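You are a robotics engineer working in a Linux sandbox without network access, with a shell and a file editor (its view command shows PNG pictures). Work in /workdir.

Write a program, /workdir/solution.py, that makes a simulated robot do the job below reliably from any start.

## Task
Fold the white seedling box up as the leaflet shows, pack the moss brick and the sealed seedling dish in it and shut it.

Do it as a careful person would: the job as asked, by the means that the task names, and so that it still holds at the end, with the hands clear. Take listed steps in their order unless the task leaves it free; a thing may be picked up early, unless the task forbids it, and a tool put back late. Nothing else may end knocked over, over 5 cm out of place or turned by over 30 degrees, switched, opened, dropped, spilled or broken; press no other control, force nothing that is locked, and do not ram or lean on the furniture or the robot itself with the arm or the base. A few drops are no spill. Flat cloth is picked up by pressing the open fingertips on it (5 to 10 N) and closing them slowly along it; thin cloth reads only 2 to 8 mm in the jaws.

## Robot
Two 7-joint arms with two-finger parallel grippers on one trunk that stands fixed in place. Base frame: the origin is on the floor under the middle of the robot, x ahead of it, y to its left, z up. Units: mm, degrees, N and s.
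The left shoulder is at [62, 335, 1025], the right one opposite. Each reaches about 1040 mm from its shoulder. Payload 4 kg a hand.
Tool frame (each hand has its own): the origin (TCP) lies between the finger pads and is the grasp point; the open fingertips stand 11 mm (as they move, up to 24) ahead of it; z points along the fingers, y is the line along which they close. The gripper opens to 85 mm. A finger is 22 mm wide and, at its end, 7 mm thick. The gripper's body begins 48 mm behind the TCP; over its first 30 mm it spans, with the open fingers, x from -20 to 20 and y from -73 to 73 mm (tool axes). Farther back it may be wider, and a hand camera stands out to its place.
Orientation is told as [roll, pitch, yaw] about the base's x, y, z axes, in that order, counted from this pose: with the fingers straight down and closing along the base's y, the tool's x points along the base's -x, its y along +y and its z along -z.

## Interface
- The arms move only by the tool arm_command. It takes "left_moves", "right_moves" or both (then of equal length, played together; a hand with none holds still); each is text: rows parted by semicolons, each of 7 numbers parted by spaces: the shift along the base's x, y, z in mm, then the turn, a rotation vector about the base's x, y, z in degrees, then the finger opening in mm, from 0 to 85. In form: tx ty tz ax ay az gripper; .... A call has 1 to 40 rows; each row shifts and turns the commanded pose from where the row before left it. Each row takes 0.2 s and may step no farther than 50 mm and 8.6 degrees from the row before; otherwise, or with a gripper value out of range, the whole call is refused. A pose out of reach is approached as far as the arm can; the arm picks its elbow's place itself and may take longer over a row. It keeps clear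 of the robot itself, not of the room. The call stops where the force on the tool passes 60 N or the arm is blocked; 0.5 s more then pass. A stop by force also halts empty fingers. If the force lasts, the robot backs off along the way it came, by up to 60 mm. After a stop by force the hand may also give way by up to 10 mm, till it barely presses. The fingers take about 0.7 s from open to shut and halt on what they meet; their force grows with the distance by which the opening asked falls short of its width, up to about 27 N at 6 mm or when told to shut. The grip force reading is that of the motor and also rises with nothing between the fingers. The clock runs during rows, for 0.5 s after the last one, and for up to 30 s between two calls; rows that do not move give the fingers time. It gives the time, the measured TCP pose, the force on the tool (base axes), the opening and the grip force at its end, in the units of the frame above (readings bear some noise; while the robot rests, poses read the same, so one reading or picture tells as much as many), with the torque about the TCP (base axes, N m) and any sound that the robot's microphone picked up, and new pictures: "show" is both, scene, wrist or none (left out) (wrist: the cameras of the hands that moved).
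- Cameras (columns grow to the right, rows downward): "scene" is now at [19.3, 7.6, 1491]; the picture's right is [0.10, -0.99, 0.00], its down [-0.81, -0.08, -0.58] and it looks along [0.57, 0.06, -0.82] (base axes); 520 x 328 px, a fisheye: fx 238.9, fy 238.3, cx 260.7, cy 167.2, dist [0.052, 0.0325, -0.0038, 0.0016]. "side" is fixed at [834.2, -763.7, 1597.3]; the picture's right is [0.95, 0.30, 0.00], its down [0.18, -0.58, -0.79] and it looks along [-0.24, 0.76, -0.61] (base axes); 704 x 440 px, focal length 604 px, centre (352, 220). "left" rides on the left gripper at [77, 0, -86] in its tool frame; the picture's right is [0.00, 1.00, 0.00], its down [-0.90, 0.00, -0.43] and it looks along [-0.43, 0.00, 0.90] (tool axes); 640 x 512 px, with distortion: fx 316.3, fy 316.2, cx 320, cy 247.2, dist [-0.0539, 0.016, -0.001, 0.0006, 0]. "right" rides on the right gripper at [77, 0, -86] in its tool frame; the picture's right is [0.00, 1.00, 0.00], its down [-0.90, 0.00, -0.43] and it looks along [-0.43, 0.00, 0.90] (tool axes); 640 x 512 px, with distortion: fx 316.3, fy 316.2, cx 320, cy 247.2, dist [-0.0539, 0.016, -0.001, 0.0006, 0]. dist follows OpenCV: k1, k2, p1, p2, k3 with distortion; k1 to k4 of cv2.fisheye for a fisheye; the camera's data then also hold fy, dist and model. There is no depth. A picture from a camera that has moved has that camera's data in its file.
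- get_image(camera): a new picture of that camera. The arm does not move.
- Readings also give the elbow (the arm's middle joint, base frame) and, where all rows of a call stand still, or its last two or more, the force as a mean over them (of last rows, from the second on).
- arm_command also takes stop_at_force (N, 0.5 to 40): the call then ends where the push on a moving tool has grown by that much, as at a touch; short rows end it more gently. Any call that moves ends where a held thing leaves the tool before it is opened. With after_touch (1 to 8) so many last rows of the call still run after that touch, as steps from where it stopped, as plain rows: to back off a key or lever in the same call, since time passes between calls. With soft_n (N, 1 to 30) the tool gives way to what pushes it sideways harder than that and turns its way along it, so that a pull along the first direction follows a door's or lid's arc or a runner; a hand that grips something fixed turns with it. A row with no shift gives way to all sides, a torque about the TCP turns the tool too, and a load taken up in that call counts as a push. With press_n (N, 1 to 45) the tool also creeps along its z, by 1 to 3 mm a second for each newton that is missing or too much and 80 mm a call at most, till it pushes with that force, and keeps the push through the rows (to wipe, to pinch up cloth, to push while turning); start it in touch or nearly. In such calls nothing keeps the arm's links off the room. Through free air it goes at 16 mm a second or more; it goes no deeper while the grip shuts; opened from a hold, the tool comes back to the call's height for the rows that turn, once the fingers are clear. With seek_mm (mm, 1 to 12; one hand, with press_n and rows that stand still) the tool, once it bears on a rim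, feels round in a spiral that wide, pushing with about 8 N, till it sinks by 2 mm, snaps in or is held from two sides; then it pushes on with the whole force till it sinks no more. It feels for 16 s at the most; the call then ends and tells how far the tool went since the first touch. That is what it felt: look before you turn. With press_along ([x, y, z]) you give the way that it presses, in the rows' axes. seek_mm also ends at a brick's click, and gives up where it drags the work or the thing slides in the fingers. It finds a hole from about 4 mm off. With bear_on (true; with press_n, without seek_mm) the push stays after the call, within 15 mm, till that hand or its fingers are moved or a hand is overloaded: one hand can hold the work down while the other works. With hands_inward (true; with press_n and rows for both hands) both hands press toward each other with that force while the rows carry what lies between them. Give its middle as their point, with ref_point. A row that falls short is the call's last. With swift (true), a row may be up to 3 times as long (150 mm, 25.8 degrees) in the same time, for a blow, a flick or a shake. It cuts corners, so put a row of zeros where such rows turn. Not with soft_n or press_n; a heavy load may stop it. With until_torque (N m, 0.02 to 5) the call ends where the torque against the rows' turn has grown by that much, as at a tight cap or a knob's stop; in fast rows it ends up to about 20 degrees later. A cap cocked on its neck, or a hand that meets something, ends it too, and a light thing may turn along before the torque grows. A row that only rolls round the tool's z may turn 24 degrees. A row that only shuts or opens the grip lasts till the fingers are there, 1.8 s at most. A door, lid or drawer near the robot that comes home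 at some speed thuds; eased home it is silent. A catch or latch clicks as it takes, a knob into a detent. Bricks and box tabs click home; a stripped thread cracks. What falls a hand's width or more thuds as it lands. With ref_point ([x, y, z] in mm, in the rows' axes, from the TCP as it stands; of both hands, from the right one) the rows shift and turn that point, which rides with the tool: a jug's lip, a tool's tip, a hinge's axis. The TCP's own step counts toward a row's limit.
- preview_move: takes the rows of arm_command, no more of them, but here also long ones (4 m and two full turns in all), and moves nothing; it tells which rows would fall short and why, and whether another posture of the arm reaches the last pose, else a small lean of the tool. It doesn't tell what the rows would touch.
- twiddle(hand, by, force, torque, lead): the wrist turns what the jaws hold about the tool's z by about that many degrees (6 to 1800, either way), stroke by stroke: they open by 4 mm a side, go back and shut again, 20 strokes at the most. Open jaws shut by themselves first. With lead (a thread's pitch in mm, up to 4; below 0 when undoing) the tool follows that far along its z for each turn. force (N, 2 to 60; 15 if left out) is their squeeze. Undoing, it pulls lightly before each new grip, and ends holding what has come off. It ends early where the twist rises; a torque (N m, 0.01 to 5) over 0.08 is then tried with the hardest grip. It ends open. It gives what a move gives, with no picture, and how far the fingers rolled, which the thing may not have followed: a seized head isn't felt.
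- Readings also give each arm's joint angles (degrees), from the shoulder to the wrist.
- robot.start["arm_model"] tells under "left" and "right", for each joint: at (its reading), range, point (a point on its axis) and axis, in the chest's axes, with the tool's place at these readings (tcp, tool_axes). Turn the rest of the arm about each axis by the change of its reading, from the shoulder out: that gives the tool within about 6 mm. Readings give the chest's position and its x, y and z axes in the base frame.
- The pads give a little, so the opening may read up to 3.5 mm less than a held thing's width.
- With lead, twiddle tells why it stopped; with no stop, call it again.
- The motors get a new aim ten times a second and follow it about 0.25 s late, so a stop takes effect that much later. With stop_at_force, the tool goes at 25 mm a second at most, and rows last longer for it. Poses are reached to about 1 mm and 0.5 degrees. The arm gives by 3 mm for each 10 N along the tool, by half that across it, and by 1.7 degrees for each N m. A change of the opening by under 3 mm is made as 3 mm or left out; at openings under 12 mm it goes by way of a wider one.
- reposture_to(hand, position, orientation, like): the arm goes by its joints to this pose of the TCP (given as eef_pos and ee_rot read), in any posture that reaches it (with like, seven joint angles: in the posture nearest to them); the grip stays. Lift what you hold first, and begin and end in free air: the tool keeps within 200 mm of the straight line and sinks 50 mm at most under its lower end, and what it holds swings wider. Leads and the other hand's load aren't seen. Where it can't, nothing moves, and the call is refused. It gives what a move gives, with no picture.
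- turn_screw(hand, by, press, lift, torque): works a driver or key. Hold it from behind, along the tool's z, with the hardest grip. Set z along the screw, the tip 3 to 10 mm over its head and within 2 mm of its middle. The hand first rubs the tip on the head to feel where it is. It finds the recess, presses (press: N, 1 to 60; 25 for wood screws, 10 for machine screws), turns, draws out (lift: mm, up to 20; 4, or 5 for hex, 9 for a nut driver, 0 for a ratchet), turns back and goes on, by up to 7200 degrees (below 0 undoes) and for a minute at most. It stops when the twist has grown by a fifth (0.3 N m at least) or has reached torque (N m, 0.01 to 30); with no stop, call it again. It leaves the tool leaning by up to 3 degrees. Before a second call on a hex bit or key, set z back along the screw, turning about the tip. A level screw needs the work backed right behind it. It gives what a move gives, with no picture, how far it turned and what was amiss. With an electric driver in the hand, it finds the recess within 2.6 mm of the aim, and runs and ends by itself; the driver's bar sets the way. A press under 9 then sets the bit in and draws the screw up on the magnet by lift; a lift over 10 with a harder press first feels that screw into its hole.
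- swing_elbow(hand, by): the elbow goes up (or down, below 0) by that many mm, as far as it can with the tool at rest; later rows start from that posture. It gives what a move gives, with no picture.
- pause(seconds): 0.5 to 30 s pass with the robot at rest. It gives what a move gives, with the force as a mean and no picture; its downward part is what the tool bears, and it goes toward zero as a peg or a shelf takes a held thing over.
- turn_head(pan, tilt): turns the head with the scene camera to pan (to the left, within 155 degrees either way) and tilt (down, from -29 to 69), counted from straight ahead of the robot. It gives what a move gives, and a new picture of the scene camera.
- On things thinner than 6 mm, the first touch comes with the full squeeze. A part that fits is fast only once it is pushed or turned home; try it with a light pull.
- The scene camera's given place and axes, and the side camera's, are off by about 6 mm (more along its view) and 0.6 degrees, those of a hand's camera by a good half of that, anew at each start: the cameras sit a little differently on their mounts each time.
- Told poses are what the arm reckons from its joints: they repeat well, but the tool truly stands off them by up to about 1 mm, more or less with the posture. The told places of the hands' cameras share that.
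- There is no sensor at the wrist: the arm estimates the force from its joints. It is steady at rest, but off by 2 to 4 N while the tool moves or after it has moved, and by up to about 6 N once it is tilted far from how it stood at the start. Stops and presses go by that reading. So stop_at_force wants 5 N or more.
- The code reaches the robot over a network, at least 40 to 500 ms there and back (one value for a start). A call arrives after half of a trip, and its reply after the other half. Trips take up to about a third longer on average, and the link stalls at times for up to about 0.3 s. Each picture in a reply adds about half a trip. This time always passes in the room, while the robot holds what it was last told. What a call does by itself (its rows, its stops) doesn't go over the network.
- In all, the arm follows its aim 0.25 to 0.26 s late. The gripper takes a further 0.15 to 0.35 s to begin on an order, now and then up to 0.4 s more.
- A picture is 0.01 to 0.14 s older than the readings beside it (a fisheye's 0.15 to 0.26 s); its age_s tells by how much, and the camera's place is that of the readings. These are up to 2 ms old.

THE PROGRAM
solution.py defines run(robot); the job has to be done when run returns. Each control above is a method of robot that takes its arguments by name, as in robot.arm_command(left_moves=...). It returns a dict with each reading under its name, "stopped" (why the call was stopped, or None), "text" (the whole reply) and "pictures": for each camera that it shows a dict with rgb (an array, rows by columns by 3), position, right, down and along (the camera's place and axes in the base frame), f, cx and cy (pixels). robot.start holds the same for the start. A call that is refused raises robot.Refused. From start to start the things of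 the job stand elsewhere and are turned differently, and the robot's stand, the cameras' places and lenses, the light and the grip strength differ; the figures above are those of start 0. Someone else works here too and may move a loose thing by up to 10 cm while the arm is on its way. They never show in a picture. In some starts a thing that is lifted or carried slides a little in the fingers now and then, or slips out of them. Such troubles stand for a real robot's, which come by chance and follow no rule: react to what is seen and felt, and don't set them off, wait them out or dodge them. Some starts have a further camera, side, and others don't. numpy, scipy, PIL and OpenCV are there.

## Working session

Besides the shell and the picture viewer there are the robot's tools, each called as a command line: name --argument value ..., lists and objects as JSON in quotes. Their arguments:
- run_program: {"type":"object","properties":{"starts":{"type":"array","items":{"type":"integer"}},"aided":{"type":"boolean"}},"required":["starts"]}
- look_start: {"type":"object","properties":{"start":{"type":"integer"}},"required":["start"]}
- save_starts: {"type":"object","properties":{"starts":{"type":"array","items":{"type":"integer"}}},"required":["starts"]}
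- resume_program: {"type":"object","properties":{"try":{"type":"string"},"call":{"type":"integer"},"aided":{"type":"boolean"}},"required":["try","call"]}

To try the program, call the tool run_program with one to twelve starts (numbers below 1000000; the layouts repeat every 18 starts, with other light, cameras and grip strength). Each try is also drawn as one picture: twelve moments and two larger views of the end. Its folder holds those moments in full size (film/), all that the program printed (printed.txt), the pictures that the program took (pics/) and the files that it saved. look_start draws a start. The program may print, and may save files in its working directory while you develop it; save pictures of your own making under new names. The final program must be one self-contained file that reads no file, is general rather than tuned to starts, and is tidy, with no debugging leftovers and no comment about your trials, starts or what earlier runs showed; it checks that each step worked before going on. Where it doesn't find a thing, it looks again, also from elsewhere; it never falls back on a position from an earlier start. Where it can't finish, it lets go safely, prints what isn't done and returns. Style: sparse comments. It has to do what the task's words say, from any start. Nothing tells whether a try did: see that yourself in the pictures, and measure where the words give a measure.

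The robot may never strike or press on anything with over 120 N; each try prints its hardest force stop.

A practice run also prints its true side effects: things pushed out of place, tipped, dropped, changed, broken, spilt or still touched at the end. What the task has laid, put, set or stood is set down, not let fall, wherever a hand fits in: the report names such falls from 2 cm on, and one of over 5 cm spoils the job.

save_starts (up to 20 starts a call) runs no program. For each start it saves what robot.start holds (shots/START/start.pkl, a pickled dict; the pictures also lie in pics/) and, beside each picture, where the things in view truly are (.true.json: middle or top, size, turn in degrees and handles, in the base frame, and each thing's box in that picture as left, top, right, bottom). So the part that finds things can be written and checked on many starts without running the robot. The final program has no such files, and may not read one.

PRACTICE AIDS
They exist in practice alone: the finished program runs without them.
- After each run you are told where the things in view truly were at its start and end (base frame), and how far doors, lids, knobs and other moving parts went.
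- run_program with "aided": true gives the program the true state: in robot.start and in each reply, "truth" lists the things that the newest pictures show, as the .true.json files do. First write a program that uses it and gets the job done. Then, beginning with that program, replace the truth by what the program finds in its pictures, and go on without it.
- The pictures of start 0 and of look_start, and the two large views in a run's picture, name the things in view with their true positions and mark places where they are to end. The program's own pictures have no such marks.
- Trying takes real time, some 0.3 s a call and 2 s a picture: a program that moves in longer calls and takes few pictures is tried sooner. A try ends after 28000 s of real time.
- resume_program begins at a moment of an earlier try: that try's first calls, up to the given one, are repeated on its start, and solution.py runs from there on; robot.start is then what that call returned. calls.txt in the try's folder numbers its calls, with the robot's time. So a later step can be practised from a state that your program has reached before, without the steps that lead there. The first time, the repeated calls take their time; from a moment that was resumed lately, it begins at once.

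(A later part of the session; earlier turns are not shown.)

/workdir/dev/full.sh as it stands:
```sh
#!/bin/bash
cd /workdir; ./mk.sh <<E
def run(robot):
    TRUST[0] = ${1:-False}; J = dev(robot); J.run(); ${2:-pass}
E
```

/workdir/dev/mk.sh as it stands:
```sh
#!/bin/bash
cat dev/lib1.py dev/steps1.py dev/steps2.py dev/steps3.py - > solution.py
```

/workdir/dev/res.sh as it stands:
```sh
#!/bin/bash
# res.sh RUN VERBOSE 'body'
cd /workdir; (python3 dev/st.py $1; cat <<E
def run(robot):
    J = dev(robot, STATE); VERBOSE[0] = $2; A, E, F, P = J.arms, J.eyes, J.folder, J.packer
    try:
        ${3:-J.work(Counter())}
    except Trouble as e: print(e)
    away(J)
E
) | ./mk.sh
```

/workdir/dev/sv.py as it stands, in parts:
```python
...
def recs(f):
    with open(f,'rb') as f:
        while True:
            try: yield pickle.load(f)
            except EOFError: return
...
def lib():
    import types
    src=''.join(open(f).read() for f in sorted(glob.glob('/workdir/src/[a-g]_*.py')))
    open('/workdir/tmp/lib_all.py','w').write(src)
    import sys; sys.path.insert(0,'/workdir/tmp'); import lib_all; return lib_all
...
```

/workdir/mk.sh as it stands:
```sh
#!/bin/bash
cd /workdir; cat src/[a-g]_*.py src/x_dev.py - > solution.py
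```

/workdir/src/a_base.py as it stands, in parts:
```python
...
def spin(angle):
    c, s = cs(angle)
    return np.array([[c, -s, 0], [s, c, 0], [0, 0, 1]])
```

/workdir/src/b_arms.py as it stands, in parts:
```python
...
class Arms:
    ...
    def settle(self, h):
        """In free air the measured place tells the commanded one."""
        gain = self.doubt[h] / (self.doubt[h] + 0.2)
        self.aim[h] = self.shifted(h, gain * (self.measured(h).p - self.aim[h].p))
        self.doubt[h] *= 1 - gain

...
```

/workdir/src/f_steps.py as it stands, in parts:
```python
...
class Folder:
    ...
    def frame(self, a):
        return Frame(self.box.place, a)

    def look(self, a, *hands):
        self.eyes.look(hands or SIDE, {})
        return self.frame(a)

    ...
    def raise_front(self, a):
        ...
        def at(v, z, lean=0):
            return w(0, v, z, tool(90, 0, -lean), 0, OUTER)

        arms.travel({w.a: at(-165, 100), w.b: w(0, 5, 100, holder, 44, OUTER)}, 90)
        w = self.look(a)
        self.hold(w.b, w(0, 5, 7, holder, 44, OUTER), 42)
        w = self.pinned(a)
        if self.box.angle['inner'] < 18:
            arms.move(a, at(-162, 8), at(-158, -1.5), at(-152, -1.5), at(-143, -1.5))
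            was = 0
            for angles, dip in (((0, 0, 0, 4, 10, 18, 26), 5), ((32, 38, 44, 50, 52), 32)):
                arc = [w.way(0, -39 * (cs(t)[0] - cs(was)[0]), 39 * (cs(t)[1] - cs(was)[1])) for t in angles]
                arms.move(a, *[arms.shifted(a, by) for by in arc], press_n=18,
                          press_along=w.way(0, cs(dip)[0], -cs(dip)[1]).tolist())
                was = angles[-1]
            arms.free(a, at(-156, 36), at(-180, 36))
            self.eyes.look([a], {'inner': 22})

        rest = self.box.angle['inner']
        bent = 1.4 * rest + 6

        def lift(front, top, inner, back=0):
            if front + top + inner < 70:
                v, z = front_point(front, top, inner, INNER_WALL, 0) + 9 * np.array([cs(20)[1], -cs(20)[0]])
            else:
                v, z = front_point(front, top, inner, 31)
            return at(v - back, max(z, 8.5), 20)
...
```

run_program --starts '[19]' --aided true

```text
start 19: the program ran to its end; ended at 708 s after 369 calls; force stops 0; side effects: none; picture: runs/095_start19/film.png
truly, at the start (base frame, mm): white seedling box middle [604.0, 85.0, 741.0], turned 77.0 degrees; moss brick middle [793.0, -36.0, 748.0], turned -151.0 degrees; white seedling box inside top [602.0, 86.0, 743.0], turned 77.0 degrees; sealed seedling dish middle [669.0, -187.0, 748.0], turned -65.0 degrees; white seedling box right lid wing middle [457.0, 218.0, 741.0], turned to 0.0 degrees (shut 90.0, open 0.0); white seedling box lid middle [438.0, 122.0, 741.0], turned to -0.0 degrees (shut 90.0, open 0.0); white seedling box lid flap middle [363.0, 139.0, 741.0], turned to 0.0 degrees (shut 90.0, open 0.0); white seedling box back wall middle [518.0, 104.0, 741.0], turned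 to -0.0 degrees (shut 90.0, open 0.0); white seedling box right back ear middle [542.0, 209.0, 741.0], turned to 0.0 degrees (shut 90.0, open 0.0); white seedling box left lid wing middle [415.0, 28.0, 741.0], turned to 0.0 degrees (shut 90.0, open 0.0); white seedling box left back ear middle [496.0, 0.0, 741.0], turned to 0.0 degrees (shut 90.0, open 0.0); white seedling box right side middle [627.0, 190.0, 741.0], turned to 0.0 degrees (shut 90.0, open 0.0); white seedling box left side middle [580.0, -19.0, 741.0], turned to 0.0 degrees (shut 90.0, open 0.0); white seedling box front wall middle [689.0, 66.0, 741.0], turned to -0.0 degrees (shut 90.0, open 0.0); white seedling box right front ear middle [714.0, 170.0, 741.0], turned to -0.0 degrees (shut 90.0, open 0.0); red vent plug middle [764.0, -205.0, 750.0], turned 135.0 degrees
truly, at the end (base frame, mm): white seedling box middle [418.0, 93.0, 741.0], turned -47.0 degrees; moss brick middle [396.0, 120.0, 751.0], turned -47.0 degrees; white seedling box inside top [420.0, 94.0, 743.0], turned -47.0 degrees; sealed seedling dish middle [448.0, 66.0, 751.0], turned -19.0 degrees; white seedling box left back ear middle [421.0, 183.0, 762.0], turned to 89.3 degrees (shut 90.0, open 0.0); white seedling box left lid wing middle [365.0, 156.0, 768.0], turned to 89.7 degrees (shut 90.0, open 0.0); white seedling box left side middle [359.0, 156.0, 762.0], turned to 88.9 degrees (shut 90.0, open 0.0); white seedling box back wall middle [468.0, 140.0, 762.0], turned to 86.8 degrees (shut 90.0, open 0.0); white seedling box lid middle [424.0, 98.0, 783.0], turned to 92.7 degrees (shut 90.0, open 0.0); white seedling box left front ear middle [330.0, 94.0, 762.0], turned to 89.5 degrees (shut 90.0, open 0.0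); white seedling box right back ear middle [508.0, 90.0, 762.0], turned to 89.2 degrees (shut 90.0, open 0.0); white seedling box wall top middle [372.0, 49.0, 783.0], turned to 88.4 degrees (shut 90.0, open 0.0); white seedling box lid flap middle [378.0, 55.0, 767.0], turned to 86.5 degrees (shut 90.0, open 0.0); white seedling box inner wall middle [375.0, 52.0, 763.0], turned to 90.6 degrees (shut 90.0, open 0.0)
truly, parts that move: white seedling box right lid wing turns from 90 (shut) to 0 (open) degrees: 0 at the start, 0 to 172 on the way, 88.6 at the end; white seedling box lid turns from 90 (shut) to 0 (open) degrees: -0 at the start, -0.1 to 92.7 on the way, 92.7 at the end; white seedling box lid flap turns from 90 (shut) to 0 (open) degrees: 0 at the start, 0 to 102.7 on the way, 86.5 at the end; white seedling box back wall turns from 90 (shut) to 0 (open) degrees: -0 at the start, -0.2 to 90.6 on the way, 86.8 at the end; white seedling box right back ear turns from 90 (shut) to 0 (open) degrees: 0 at the start, -0.4 to 90 on the way, 89.2 at the end; white seedling box left lid wing turns from 90 (shut) to 0 (open) degrees: 0 at the start, 0 to 172 on the way, 89.7 at the end; white seedling box left back ear turns from 90 (shut) to 0 (open) degrees: 0 at the start, -1.7 to 90.9 on the way, 89.3 at the end; white seedling box right side turns from 90 (shut) to 0 (open) degrees: 0 at the start, 0 to 134.3 on the way, 89.1 at the end
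survey [603.8  84.8  77. ] [-0.2 -0.2  0. ] [-3. -4.] [-7.  3.]
18 fold_side r
   33 @603,85,77 rs 68 | {'rs': (46, 68)}
45 fold_side l
   60 @530,125,-85 ls 69
60 fold_ears r
   73 rbe 86 rfe 86 rs 53
73 fold_ears l
   86 @532,126,-85 lbe 86 lfe 86 ls 57
86 raise_front r
   99 @540,126,-86 INN 18 TOP 3
114 raise_front r
   137 FRO 35
137 roll_front r
   146 @542,130,-89 BAC 3 lbe 89 ls 92 rbe 82 rs 92
  !! 169 heard: click, click
   174 @544,128,-91 BAC -0 FRO 89 INN 90 lbe 86 lfe 90 ls 89 rbe 86 rfe 90 rs 89 TOP 89
185 raise_back r
   197 @429,89,-75 BAC 34
197 fold_wing r
   212 rw 3
212 fold_wing r
   227 rw 89 | {'rw': (49, 89)}
227 fold_wing l
   242 lw 90 | {'lw': (50, 90)}
242 fold_flap r
   258 FLA 45
258 set_tray_down r
273 pack 
   right 24.0 129.08334942796625 -20
   276 moss brick [793.  -35.5  30. ] 0.76 off [0.  0.5] 1 z 8
   286 moss brick [400.3 124.9 132. ] 0.61 off [-0.7  2.9] 0 z 11
286 pack 
   right 260.0 -48.00616762437511 0
   290 seedling dish [ 668.  -188.5    0. ] 0.84 off [-1.  -1.5] 65 z 8
   296 seedling dish [ 647.  -197.5    0. ] 0.02 off [-55.  -89.5] 71 z 8
   308 seedling dish [ 701.5 -107.     0. ] 0.80 off [-0.5  1. ] 71 z 8
Setback: the seedling dish was not where it had been
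   325 @422,95,-48  | {'INN': (105, 90), 'rfe': (77, 90), 'lfe': (77, 90)}
325 pack 
   right 80.0 132.0 -10
   328 seedling dish [ 701.5 -107.     0. ] 0.57 off [-0.5  1. ] 71 z 8
   338 seedling dish [449.5  67.9   0. ] 0.57 off [-2.5  0.9] 20 z 11
338 shut_lid r
   364 @418,93,-47 BAC 87 FLA 86 lbe 89 LID 93 rbe 89 | {'FLA': (68, 86)}
The box is folded, packed and shut.
```

View /workdir/runs/095_start19/film.png

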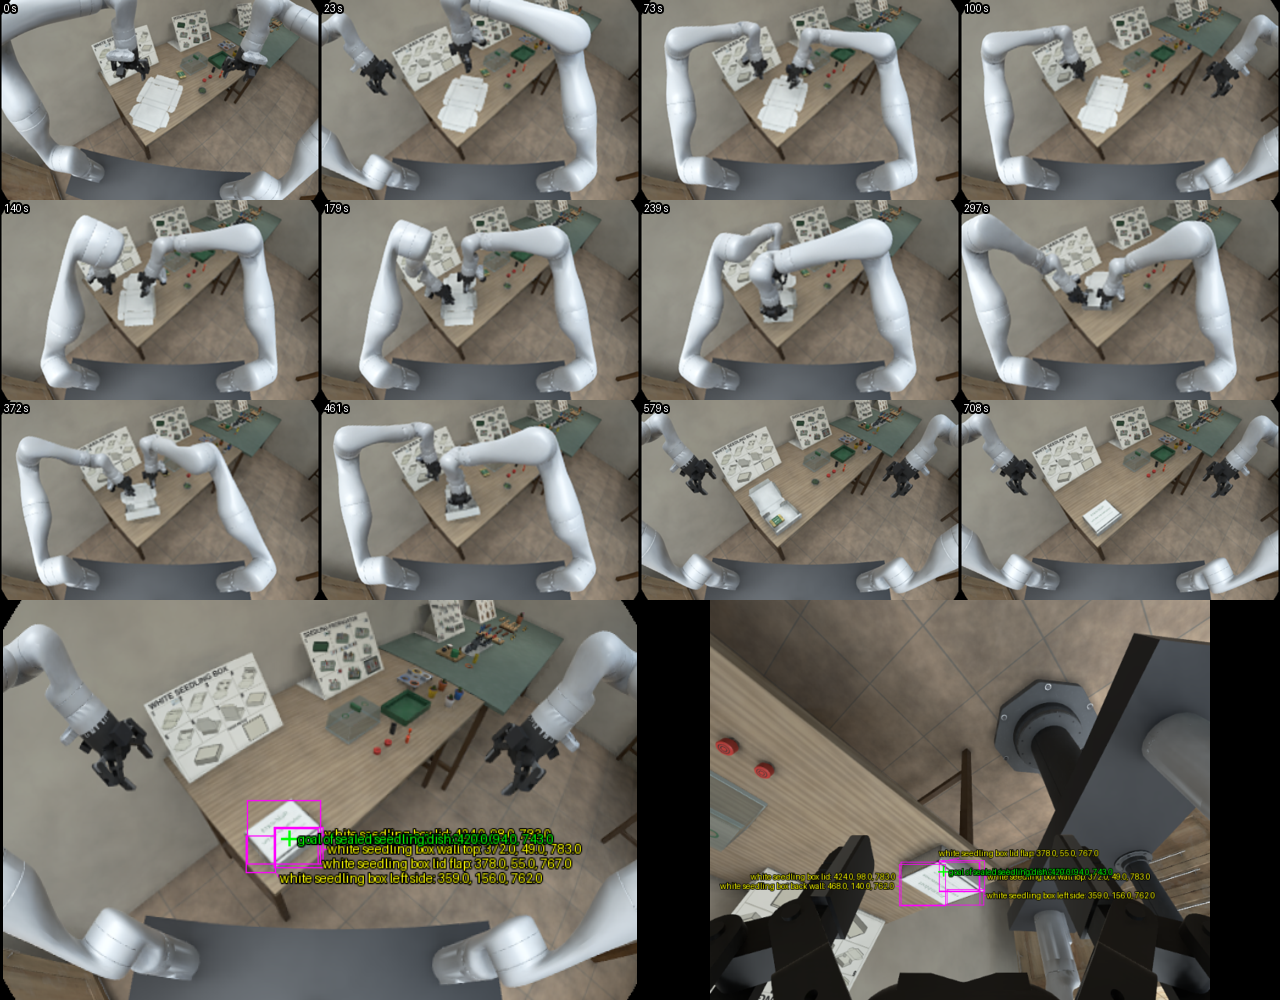

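```bash
cd /workdir; nproc; sed -n '87,114p;198,212p' runs/095_start19/calls.txt | cut -c1-200
```

```text
2
87 209.1 s arm_command
88 209.1 s get_image
89 209.2 s get_image
90 210.3 s arm_command
91 214.6 s arm_command
92 215.9 s arm_command
93 216.0 s get_image
94 216.1 s get_image
95 218.4 s arm_command
96 220.3 s arm_command
97 221.9 s arm_command
98 223.0 s arm_command
99 223.0 s get_image
100 224.6 s arm_command
101 225.4 s arm_command
102 226.1 s arm_command
103 227.6 s arm_command
104 228.4 s arm_command
105 229.1 s arm_command
106 230.0 s arm_command
107 230.8 s arm_command
108 231.7 s arm_command
109 232.4 s arm_command
110 233.2 s arm_command
111 234.2 s arm_command
112 235.4 s arm_command
113 235.4 s get_image
114 235.5 s get_image
198 359.9 s arm_command
199 359.9 s get_image
200 360.0 s get_image
201 361.2 s arm_command
202 365.1 s arm_command
203 366.4 s arm_command
204 366.5 s get_image
205 368.8 s arm_command
206 371.8 s arm_command
207 372.7 s arm_command
208 377.3 s arm_command
209 379.4 s arm_command
210 380.6 s arm_command
211 380.6 s get_image
212 380.7 s get_image
```

```bash
cd /workdir; python3 - <<'E'
import sys; sys.path.insert(0,'dev'); from ed import *
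sub('f_steps.py',"""            self.eyes.look([a], {'inner': 22})
""","""            self.eyes.look([a], {'inner': 22})
            w = self.frame(a)
""")
E
cat > tmp/lk.py <<'E'
import sys; sys.path.insert(0,'/workdir/dev')
from sv import *
M=lib()
for r in recs(f'/workdir/runs/{sys.argv[1]}/looks2.pkl'):
    if r['kind']=='fit' and r['true']:
        g,t=r['got'],r['true']; d=(g[0]-t[0]); d[:2]=d[:2]@M.spin(t[0][2])[:2,:2]
        print(r['n'],''.join(v['name'][0] for v in r['views']),d.round(1),end='; ')
E
python3 tmp/lk.py 095_start19
```

```text
21 rl [ 1.   1.3 -0. ]; 25 l [ 1.4  0.2 -0. ]; 33 rl [-0.3  1.  -0.6]; 37 l [ 1.6  0.8 -0.4]; 45 l [ 1.5  2.  -0.8]; 48 rl [ 0.3 -0.7 -0.6]; 52 l [-0.4 -0.6 -0.7]; 60 rl [ 0.7  0.3 -0.6]; 63 rl [-0.1  0.8 -0.9]; 67 r [ 0.7 -0.8 -0.6]; 73 rl [-0.5  0.1 -1. ]; 76 rl [ 0.1 -0.6 -0.8]; 80 l [ 0.5  0.7 -0.7]; 86 rl [ 0.5  0.1 -0.6]; 89 rl [ 1.  -0.2 -0.5]; 94 rl [ 1.5 -0.1 -0.6]; 99 r [ 1.7 -1.1  0.2]; 114 rl [ 1.4 -0.4  0.2]; 117 rl [ 1.  -0.6  0.3]; 122 rl [ 1.5 -0.7  0.2]; 137 rl [ 1.5  0.3 -0.7]; 140 rl [ 0.3  0.7 -0.9]; 146 r [-0.4  0.3 -1.8]; 174 rl [ 0.7 -1.2 -0.3]; 178 r [ 1.3  1.5 -0.1]; 185 r [ 1.3  2.  -0.3]; 188 rl [ 0.6  3.  -0.3]; 193 rl [ 1.3  1.8 -0.3]; 197 rl [ 0.9  0.4 -0.2]; 200 rl [-2.1  0.7 -1. ]; 204 r [-0.7 -0.4 -0.6]; 212 rl [-2.6  0.9 -0.9]; 215 rl [-2.2  1.4 -0.8]; 219 r [-0.2 -0.  -0.4]; 227 rl [-2.5  1.2 -0.8]; 230 rl [-0.3 -1.2 -0.2]; 234 l [-1.3  0.4 -0.3]; 242 rl [-1.3 -0.3 -0.2]; 245 rl [-0.8  0.2 -0. ]; 249 l [-1.5  1.2 -0.4]; 258 rl [-0.5 -0.4 -0.3]; 263 r [ 0.3  1.2 -0.3]; 266 r [ 0.7  1.3 -0.3]; 273 r [ 0.2  0.3 -0.9]; 281 r [-1.5 -0.1 -0. ]; 325 rrll [ 0.4  0.  -0. ]; 333 r [-1.3  0.5 -0. ]; 341 rl [0.2 0.4 0.1]; 364 rl [ 0.7  0.8 -0.1]; 
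```

```bash
cd /workdir; cat dev/st.py; dev/res.sh 095_start19 2 "
        F.crease0 = F.crease
        def crease(h, at, width, start, end):
            A.move(h, at(width + 8, 70), at(width + 5, 8), at(width + 3.5, -2)); F.note('down', h, INNER)
            arc = [at(3.5 + width * cs(t)[0], width * cs(t)[1]) for t in range(8, 49, 8)]
            inward = unit(at(0, 0).p - at(10, 0).p)
            A.move(h, *[at(width + 3.5, -2)] * 6, press_n=15, press_along=inward.tolist()); F.note('pressed', h, INNER); F.note('holder', OTHER[h], OUTER)
            A.robot.get_image(camera=h); print(A.joints(h), A.joints(OTHER[h]))
            raise Trouble('x')
        F.crease = crease; F.fold_wing('right')"
```

```text
import sys,pickle,zlib,base64,os,numpy as np
sys.path.insert(0,'/workdir/dev'); import sv
runs=sys.argv[1].split(',')
S=pickle.load(open(f'/workdir/runs/{runs[0]}/state.pkl','rb')); S['bench']['room']=np.uint8(S['bench']['room'].clip(0,120))
S['boxes']=[(r.get('clock',0),r['true'] or r['got']) for run in runs for r in sv.recs(f'/workdir/runs/{run}/looks2.pkl') if r['kind']=='fit']
print('STATE = %r'%base64.b85encode(zlib.compress(pickle.dumps(S))))
```

resume_program --try "runs/095_start19" --call 197 --aided true

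```text
start 19: the program ran to its end; ended at 372 s after 15 calls; force stops 0; side effects: seedling box lid is still touched; seedling box right dust is still touched; picture: runs/096_start19/film.png
truly, at the start (base frame, mm): white seedling box middle [604.0, 85.0, 741.0], turned 77.0 degrees; moss brick middle [793.0, -36.0, 748.0], turned -151.0 degrees; white seedling box inside top [602.0, 86.0, 743.0], turned 77.0 degrees; sealed seedling dish middle [669.0, -187.0, 748.0], turned -65.0 degrees; white seedling box right lid wing middle [457.0, 218.0, 741.0], turned to 0.0 degrees (shut 90.0, open 0.0); white seedling box lid middle [438.0, 122.0, 741.0], turned to -0.0 degrees (shut 90.0, open 0.0); white seedling box lid flap middle [363.0, 139.0, 741.0], turned to 0.0 degrees (shut 90.0, open 0.0); white seedling box back wall middle [518.0, 104.0, 741.0], turned to -0.0 degrees (shut 90.0, open 0.0); white seedling box right back ear middle [542.0, 209.0, 741.0], turned to 0.0 degrees (shut 90.0, open 0.0); white seedling box left lid wing middle [415.0, 28.0, 741.0], turned to 0.0 degrees (shut 90.0, open 0.0); white seedling box left back ear middle [496.0, 0.0, 741.0], turned to 0.0 degrees (shut 90.0, open 0.0); white seedling box right side middle [627.0, 190.0, 741.0], turned to 0.0 degrees (shut 90.0, open 0.0); white seedling box left side middle [580.0, -19.0, 741.0], turned to 0.0 degrees (shut 90.0, open 0.0); white seedling box front wall middle [689.0, 66.0, 741.0], turned to -0.0 degrees (shut 90.0, open 0.0); white seedling box right front ear middle [714.0, 170.0, 741.0], turned to -0.0 degrees (shut 90.0, open 0.0); red vent plug middle [764.0, -205.0, 750.0], turned 135.0 degrees
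truly, at the end (base frame, mm): white seedling box middle [440.0, 92.0, 779.0], turned -75.0 degrees; moss brick middle [793.0, -36.0, 748.0], turned -151.0 degrees; white seedling box inside top [442.0, 93.0, 779.0], turned -75.0 degrees; sealed seedling dish middle [669.0, -187.0, 748.0], turned -65.0 degrees; white seedling box right lid wing middle [620.0, 40.0, 741.0], turned to 0.0 degrees (shut 90.0, open 0.0); white seedling box lid middle [592.0, 133.0, 741.0], turned to 0.1 degrees (shut 90.0, open 0.0); white seedling box left lid wing middle [570.0, 227.0, 741.0], turned to 0.4 degrees (shut 90.0, open 0.0); white seedling box lid flap middle [667.0, 153.0, 741.0], turned to 0.2 degrees (shut 90.0, open 0.0); white seedling box back wall middle [513.0, 112.0, 741.0], turned to 34.3 degrees (shut 90.0, open 0.0); white seedling box left back ear middle [487.0, 171.0, 759.0], turned to 85.1 degrees (shut 90.0, open 0.0); white seedling box right back ear middle [520.0, 48.0, 760.0], turned to 85.7 degrees (shut 90.0, open 0.0); white seedling box right side middle [474.0, 11.0, 796.0], turned to 89.0 degrees (shut 90.0, open 0.0); white seedling box left side middle [429.0, 179.0, 796.0], turned to 89.0 degrees (shut 90.0, open 0.0); white seedling box wall top middle [412.0, 85.0, 849.0], turned to 88.7 degrees (shut 90.0, open 0.0); white seedling box inner wall middle [404.0, 83.0, 830.0], turned to 90.3 degrees (shut 90.0, open 0.0); white seedling box left front ear middle [385.0, 141.0, 832.0], turned to 89.5 degrees (shut 90.0, open 0.0)
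truly, parts that move: white seedling box right lid wing turns from 90 (shut) to 0 (open) degrees: 0 at the start, 0 to 0.1 on the way, 0 at the end; white seedling box lid turns from 90 (shut) to 0 (open) degrees: -0 at the start, -0.1 to 1.6 on the way, 0.1 at the end; white seedling box lid flap turns from 90 (shut) to 0 (open) degrees: 0 at the start, 0 to 0.2 on the way, 0.2 at the end; white seedling box back wall turns from 90 (shut) to 0 (open) degrees: -0 at the start, -0.2 to 34.4 on the way, 34.3 at the end; white seedling box right back ear turns from 90 (shut) to 0 (open) degrees: 0 at the start, -0.4 to 86.4 on the way, 85.7 at the end; white seedling box left lid wing turns from 90 (shut) to 0 (open) degrees: 0 at the start, 0 to 0.4 on the way, 0.4 at the end; white seedling box left back ear turns from 90 (shut) to 0 (open) degrees: 0 at the start, -1.7 to 90.9 on the way, 85.1 at the end; white seedling box right side turns from 90 (shut) to 0 (open) degrees: 0 at the start, 0 to 134.3 on the way, 89 at the end
   4 @429,89,-75 BAC 34 FRO 89 INN 90 lbe 85 lfe 90 ls 89 rbe 86 rfe 90 rs 89 TOP 89
   10 down r [118.1 178.9  -0.5] [0.7 0.4 3.8] g 0.0 
   12 pressed r [113.5 179.7  -0.3] [13.9 -2.3  5.7] g 0.0 
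   13 holder l [-35.8 182.2   2. ] [-4.2 -5.3 36.4] g 32.0 
[  29.3   66.    -5.5   47.5    6.4   67.2 -110. ] [ -19.8   57.7  -40.7   92.7   18.7   30.8 -121.7]
x
```

```bash
cd /workdir; dev/res.sh 095_start19 0 "
        def crease(h, at, width, start, end):
            inward = unit(at(0, 0).p - at(10, 0).p); w = F.frame(side)
            A.move(h, at(width + 8, 70))
            for force, wait, deep, ts in ((15, 6, 2, (8, 14)), (15, 10, 2, (8, 14)), (22, 6, 2, (8, 14)), (15, 6, 2, (3, 7, 11, 14)), (22, 6, 2, (3, 7, 11, 14)), (10, 6, 2, (8, 14)), (15, 6, 4, (8, 14)), (15, 6, 2, (8, 14))):
                A.move(h, at(width + 5, 8), at(width + 3.5, -deep)); z0 = w.local(A.tip(h, INNER))
                arc = [at(3.5 + width * cs(t)[0], width * cs(t)[1]) for t in ts]
                A.move(h, *[at(width + 3.5, -deep)] * wait, *arc, press_n=force, press_along=inward.tolist())
                A.robot.get_image(camera=h)
                print(force, wait, deep, len(ts), z0, w.local(A.tip(h, INNER)), w.axes.T @ A.force(h), A.robot.T[side + ' wing']['now'], w.local(A.tip(OTHER[h], OUTER)))
                A.free(h, A.shifted(h, -12 * inward), at(width + 12, 12))
            A.free(h, at(width + 12, 90))
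        F.crease = crease
        for side in SIDE: F.fold_wing(side)"
```

```text
(no output)
```

resume_program --try "runs/095_start19" --call 197 --aided true

```text
start 19: the program ran to its end; ended at 458 s after 90 calls; force stops 0; side effects: none; picture: runs/097_start19/film.png
truly, at the start (base frame, mm): white seedling box middle [604.0, 85.0, 741.0], turned 77.0 degrees; moss brick middle [793.0, -36.0, 748.0], turned -151.0 degrees; white seedling box inside top [602.0, 86.0, 743.0], turned 77.0 degrees; sealed seedling dish middle [669.0, -187.0, 748.0], turned -65.0 degrees; white seedling box right lid wing middle [457.0, 218.0, 741.0], turned to 0.0 degrees (shut 90.0, open 0.0); white seedling box lid middle [438.0, 122.0, 741.0], turned to -0.0 degrees (shut 90.0, open 0.0); white seedling box lid flap middle [363.0, 139.0, 741.0], turned to 0.0 degrees (shut 90.0, open 0.0); white seedling box back wall middle [518.0, 104.0, 741.0], turned to -0.0 degrees (shut 90.0, open 0.0); white seedling box right back ear middle [542.0, 209.0, 741.0], turned to 0.0 degrees (shut 90.0, open 0.0); white seedling box left lid wing middle [415.0, 28.0, 741.0], turned to 0.0 degrees (shut 90.0, open 0.0); white seedling box left back ear middle [496.0, 0.0, 741.0], turned to 0.0 degrees (shut 90.0, open 0.0); white seedling box right side middle [627.0, 190.0, 741.0], turned to 0.0 degrees (shut 90.0, open 0.0); white seedling box left side middle [580.0, -19.0, 741.0], turned to 0.0 degrees (shut 90.0, open 0.0); white seedling box front wall middle [689.0, 66.0, 741.0], turned to -0.0 degrees (shut 90.0, open 0.0); white seedling box right front ear middle [714.0, 170.0, 741.0], turned to -0.0 degrees (shut 90.0, open 0.0); red vent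 plug middle [764.0, -205.0, 750.0], turned 135.0 degrees
truly, at the end (base frame, mm): white seedling box middle [442.0, 92.0, 779.0], turned -75.0 degrees; moss brick middle [793.0, -36.0, 748.0], turned -151.0 degrees; white seedling box inside top [444.0, 93.0, 779.0], turned -75.0 degrees; sealed seedling dish middle [669.0, -187.0, 748.0], turned -65.0 degrees; white seedling box lid middle [594.0, 132.0, 742.0], turned to -0.0 degrees (shut 90.0, open 0.0); white seedling box right lid wing middle [622.0, 39.0, 742.0], turned to 1.3 degrees (shut 90.0, open 0.0); white seedling box lid flap middle [669.0, 152.0, 742.0], turned to 0.2 degrees (shut 90.0, open 0.0); white seedling box left lid wing middle [572.0, 227.0, 742.0], turned to 1.3 degrees (shut 90.0, open 0.0); white seedling box right back ear middle [521.0, 47.0, 760.0], turned to 85.6 degrees (shut 90.0, open 0.0); white seedling box back wall middle [515.0, 112.0, 741.0], turned to 34.0 degrees (shut 90.0, open 0.0); white seedling box left back ear middle [489.0, 170.0, 760.0], turned to 85.0 degrees (shut 90.0, open 0.0); white seedling box right side middle [475.0, 11.0, 796.0], turned to 88.9 degrees (shut 90.0, open 0.0); white seedling box left side middle [431.0, 179.0, 796.0], turned to 88.9 degrees (shut 90.0, open 0.0); white seedling box wall top middle [413.0, 85.0, 848.0], turned to 88.6 degrees (shut 90.0, open 0.0); white seedling box inner wall middle [405.0, 82.0, 830.0], turned to 90.4 degrees (shut 90.0, open 0.0); white seedling box front wall middle [399.0, 81.0, 833.0], turned to 89.3 degrees (shut 90.0, open 0.0)
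truly, parts that move: white seedling box right lid wing turns from 90 (shut) to 0 (open) degrees: 0 at the start, 0 to 8.8 on the way, 1.3 at the end; white seedling box lid turns from 90 (shut) to 0 (open) degrees: -0 at the start, -0 to 0.3 on the way, -0 at the end; white seedling box lid flap turns from 90 (shut) to 0 (open) degrees: 0 at the start, 0 to 0.2 on the way, 0.2 at the end; white seedling box back wall turns from 90 (shut) to 0 (open) degrees: -0 at the start, -0 to 34.4 on the way, 34 at the end; white seedling box right back ear turns from 90 (shut) to 0 (open) degrees: 0 at the start, 0 to 85.7 on the way, 85.6 at the end; white seedling box left lid wing turns from 90 (shut) to 0 (open) degrees: 0 at the start, 0 to 10 on the way, 1.3 at the end; white seedling box left back ear turns from 90 (shut) to 0 (open) degrees: 0 at the start, 0 to 85.1 on the way, 85 at the end; white seedling box right side turns from 90 (shut) to 0 (open) degrees: 0 at the start, 0 to 89 on the way, 88.9 at the end
15 6 2 2 [118.1 180.2  -0.4] [113.  180.8   3.6] [12.9  1.1 -2.5] 7.4 [-35.4 182.3   1.9]
15 10 2 2 [119.4 179.9  -0.4] [113.  180.9   3.4] [12.1  2.  -2.3] 8.4 [-35.4 182.4   1.9]
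22 6 2 2 [118.7 180.5  -0.3] [113.  181.3   3.3] [20.3 -1.3 -1.4] 7.9 [-35.4 182.4   1.9]
15 6 2 4 [118.2 181.   -0.2] [112.8 180.9   4.1] [14.3  0.9 -0.7] 8.1 [-35.3 182.5   1.9]
22 6 2 4 [118.5 181.4  -0.5] [112.9 181.6   3.5] [20.5  0.5 -0.7] 7.5 [-35.4 182.8   1.9]
10 6 2 2 [118.3 179.5  -0.4] [112.8 180.1   4.7] [ 8.2  1.8 -2.7] 8.3 [-35.4 182.8   2. ]
15 6 4 2 [118.8 180.6  -0.2] [112.8 181.4   4.1] [13.1  1.2 -2.7] 8.6 [-35.2 182.9   2. ]
15 6 2 2 [118.5 180.4  -0.2] [113.  180.3   3.9] [13.6  1.  -1.1] 8.8 [-35.2 182.9   2. ]
   45 @429,89,-75 BAC 34 FRO 89 INN 90 lbe 85 ls 89 rbe 86 rs 89 TOP 89
15 6 2 2 [118.3 179.   -0.2] [114.2 180.4   4.9] [14.   2.4 -1. ] 9.6 [-35.2 180.    1.8]
15 10 2 2 [119.  180.3   0.1] [114.3 181.4   4. ] [13.3  1.5 -1. ] 8.7 [-35.3 180.2   1.6]
22 6 2 2 [118.6 180.   -0.1] [113.6 181.    4.1] [19.6  0.5  0.1] 9.1 [-35.9 180.6   1.9]
15 6 2 4 [118.6 179.9  -0.2] [113.5 180.5   4.8] [14.3  2.4 -0.7] 8.8 [-35.9 180.8   1.9]
22 6 2 4 [118.3 179.3  -0.1] [113.2 180.8   3.6] [21.   1.5  0.2] 7.6 [-36.2 181.    1.8]
10 6 2 2 [119.3 180.4  -0.2] [113.4 180.6   5.6] [ 7.8  3.1 -1.9] 10.0 [-36.2 181.2   1.8]
15 6 4 2 [118.1 179.7  -0.1] [113.2 180.8   4.7] [12.7  1.2 -1.2] 8.5 [-36.2 181.2   1.8]
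15 6 2 2 [118.9 180.2  -0. ] [113.3 180.6   4.7] [12.9  1.7 -2. ] 8.9 [-36.1 181.4   1.8]
   89 @431,89,-75
```

```bash
cd /workdir; dev/res.sh 095_start19 2 "
        for h in SIDE: F.note('now', h, INNER)
        A.robot.get_image(camera='right'); print(A.robot.start['text'][:600])"; ls runs/095_start19/pics | head -100 | tail -30
```

```text
116_right.json
116_right.png
117_left.json
117_left.png
122_right.json
122_right.png
137_right.json
137_right.png
138_left.json
138_left.png
140_right.json
140_right.png
141_left.json
141_left.png
146_right.json
146_right.png
147_left.json
147_left.png
162_right.json
162_right.png
163_left.json
163_left.png
165_right.json
165_right.png
166_left.json
166_left.png
173_right.json
173_right.png
202_right.json
202_right.png
```

resume_program --try "runs/095_start19" --call 205 --aided true

```text
start 19: the program ran to its end; ended at 372 s after 5 calls; force stops 0; side effects: seedling box lid is still touched; picture: runs/098_start19/film.png
truly, at the start (base frame, mm): white seedling box middle [604.0, 85.0, 741.0], turned 77.0 degrees; moss brick middle [793.0, -36.0, 748.0], turned -151.0 degrees; white seedling box inside top [602.0, 86.0, 743.0], turned 77.0 degrees; sealed seedling dish middle [669.0, -187.0, 748.0], turned -65.0 degrees; white seedling box right lid wing middle [457.0, 218.0, 741.0], turned to 0.0 degrees (shut 90.0, open 0.0); white seedling box lid middle [438.0, 122.0, 741.0], turned to -0.0 degrees (shut 90.0, open 0.0); white seedling box lid flap middle [363.0, 139.0, 741.0], turned to 0.0 degrees (shut 90.0, open 0.0); white seedling box back wall middle [518.0, 104.0, 741.0], turned to -0.0 degrees (shut 90.0, open 0.0); white seedling box right back ear middle [542.0, 209.0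, 741.0], turned to 0.0 degrees (shut 90.0, open 0.0); white seedling box left lid wing middle [415.0, 28.0, 741.0], turned to 0.0 degrees (shut 90.0, open 0.0); white seedling box left back ear middle [496.0, 0.0, 741.0], turned to 0.0 degrees (shut 90.0, open 0.0); white seedling box right side middle [627.0, 190.0, 741.0], turned to 0.0 degrees (shut 90.0, open 0.0); white seedling box left side middle [580.0, -19.0, 741.0], turned to 0.0 degrees (shut 90.0, open 0.0); white seedling box front wall middle [689.0, 66.0, 741.0], turned to -0.0 degrees (shut 90.0, open 0.0); white seedling box right front ear middle [714.0, 170.0, 741.0], turned to -0.0 degrees (shut 90.0, open 0.0); red vent plug middle [764.0, -205.0, 750.0], turned 135.0 degrees
truly, at the end (base frame, mm): white seedling box middle [440.0, 92.0, 779.0], turned -75.0 degrees; moss brick middle [793.0, -36.0, 748.0], turned -151.0 degrees; white seedling box inside top [442.0, 93.0, 779.0], turned -75.0 degrees; sealed seedling dish middle [669.0, -187.0, 748.0], turned -65.0 degrees; white seedling box right lid wing middle [620.0, 40.0, 741.0], turned to 0.1 degrees (shut 90.0, open 0.0); white seedling box lid middle [592.0, 133.0, 741.0], turned to 0.1 degrees (shut 90.0, open 0.0); white seedling box left lid wing middle [570.0, 227.0, 741.0], turned to 0.4 degrees (shut 90.0, open 0.0); white seedling box lid flap middle [667.0, 153.0, 741.0], turned to 0.2 degrees (shut 90.0, open 0.0); white seedling box back wall middle [513.0, 112.0, 741.0], turned to 34.3 degrees (shut 90.0, open 0.0); white seedling box left back ear middle [487.0, 170.0, 759.0], turned to 85.1 degrees (shut 90.0, open 0.0); white seedling box right back ear middle [520.0, 48.0, 760.0], turned to 85.7 degrees (shut 90.0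, open 0.0); white seedling box right side middle [474.0, 11.0, 796.0], turned to 89.0 degrees (shut 90.0, open 0.0); white seedling box left side middle [429.0, 179.0, 796.0], turned to 89.0 degrees (shut 90.0, open 0.0); white seedling box wall top middle [412.0, 85.0, 849.0], turned to 88.7 degrees (shut 90.0, open 0.0); white seedling box inner wall middle [404.0, 82.0, 830.0], turned to 90.3 degrees (shut 90.0, open 0.0); white seedling box front wall middle [398.0, 81.0, 834.0], turned to 89.3 degrees (shut 90.0, open 0.0)
truly, parts that move: white seedling box right lid wing turns from 90 (shut) to 0 (open) degrees: 0 at the start, 0 to 0.1 on the way, 0.1 at the end; white seedling box lid turns from 90 (shut) to 0 (open) degrees: -0 at the start, -0 to 0.3 on the way, 0.1 at the end; white seedling box lid flap turns from 90 (shut) to 0 (open) degrees: 0 at the start, 0 to 0.2 on the way, 0.2 at the end; white seedling box back wall turns from 90 (shut) to 0 (open) degrees: -0 at the start, -0 to 34.4 on the way, 34.3 at the end; white seedling box right back ear turns from 90 (shut) to 0 (open) degrees: 0 at the start, 0 to 85.7 on the way, 85.7 at the end; white seedling box left lid wing turns from 90 (shut) to 0 (open) degrees: 0 at the start, 0 to 0.4 on the way, 0.4 at the end; white seedling box left back ear turns from 90 (shut) to 0 (open) degrees: 0 at the start, 0 to 85.1 on the way, 85.1 at the end; white seedling box right side turns from 90 (shut) to 0 (open) degrees: 0 at the start, 0 to 89 on the way, 89 at the end
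   2 now r [119.3 179.7   0.6] [ 0.8 -0.1  0.2] g 0.0 @429,89,-75 BAC 34 FRO 89 INN 90 lbe 85 ls 89 rbe 86 rs 89 TOP 89
   3 now l [-14.1 182.1  11.2] [-4.5 -6.3 35.5] g 32.0 
clock: 368.8
left_eef_pos: [596.7, 169.3, 767.8]
left_ee_rot: [-0.1, -25.1, -76.3]
left_ft_force: [-7.2, 2.7, 35.5]
left_still pressing with: 36
left_moment: [0.12, 0.65, 0.0]
left_grip_width: 32.0
left_gripper_force: 6.9
left_joint angles: [-20.2, 58.0, -41.5, 92.7, 20.1, 31.0, -123.0]
left_elbow: [390.0, 459.1, 1250.8]
right_eef_pos: [636.3, 9.6, 764.8]
right_ee_rot: [-0.3, -0.4, 104.4]
right_ft_force: [0.1, -0.8, 0.2]
right_moment: [0.14, 0.07, -0.02]
right_grip_width: 0.0
right_gripper_force: 24.2
right_joint angles: [28.0, 65.2, -6.2, 49.2, 5.8, 65.5, -108.6]
right_elbow: [399.8, -156.0,
```

```bash
cd /workdir; python3 - <<'E'
import sys; sys.path.insert(0,'dev'); from ed import *
sub('f_steps.py',"at(width + 5, 8), at(width + 3.5, -2))","at(width + 5, 8), at(width + 3.5, -4))","*[at(width + 3.5, -2)] * 6","*[at(width + 3.5, -4)] * 2, *[at(width + 3.5, -3)] * 4",
"at(-158, -1.5), at(-152, -1.5), at(-143, -1.5))","at(-158, -3.5), at(-152, -3), at(-143, -2))")
sub('b_arms.py',"self.doubt[h] *= 1 - gain","self.doubt[h] = max(0.1, (1 - gain) * self.doubt[h])")
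sub('g_job.py',"4, 4","5, 6")
E
dev/full.sh
```

```text
(no output)
```

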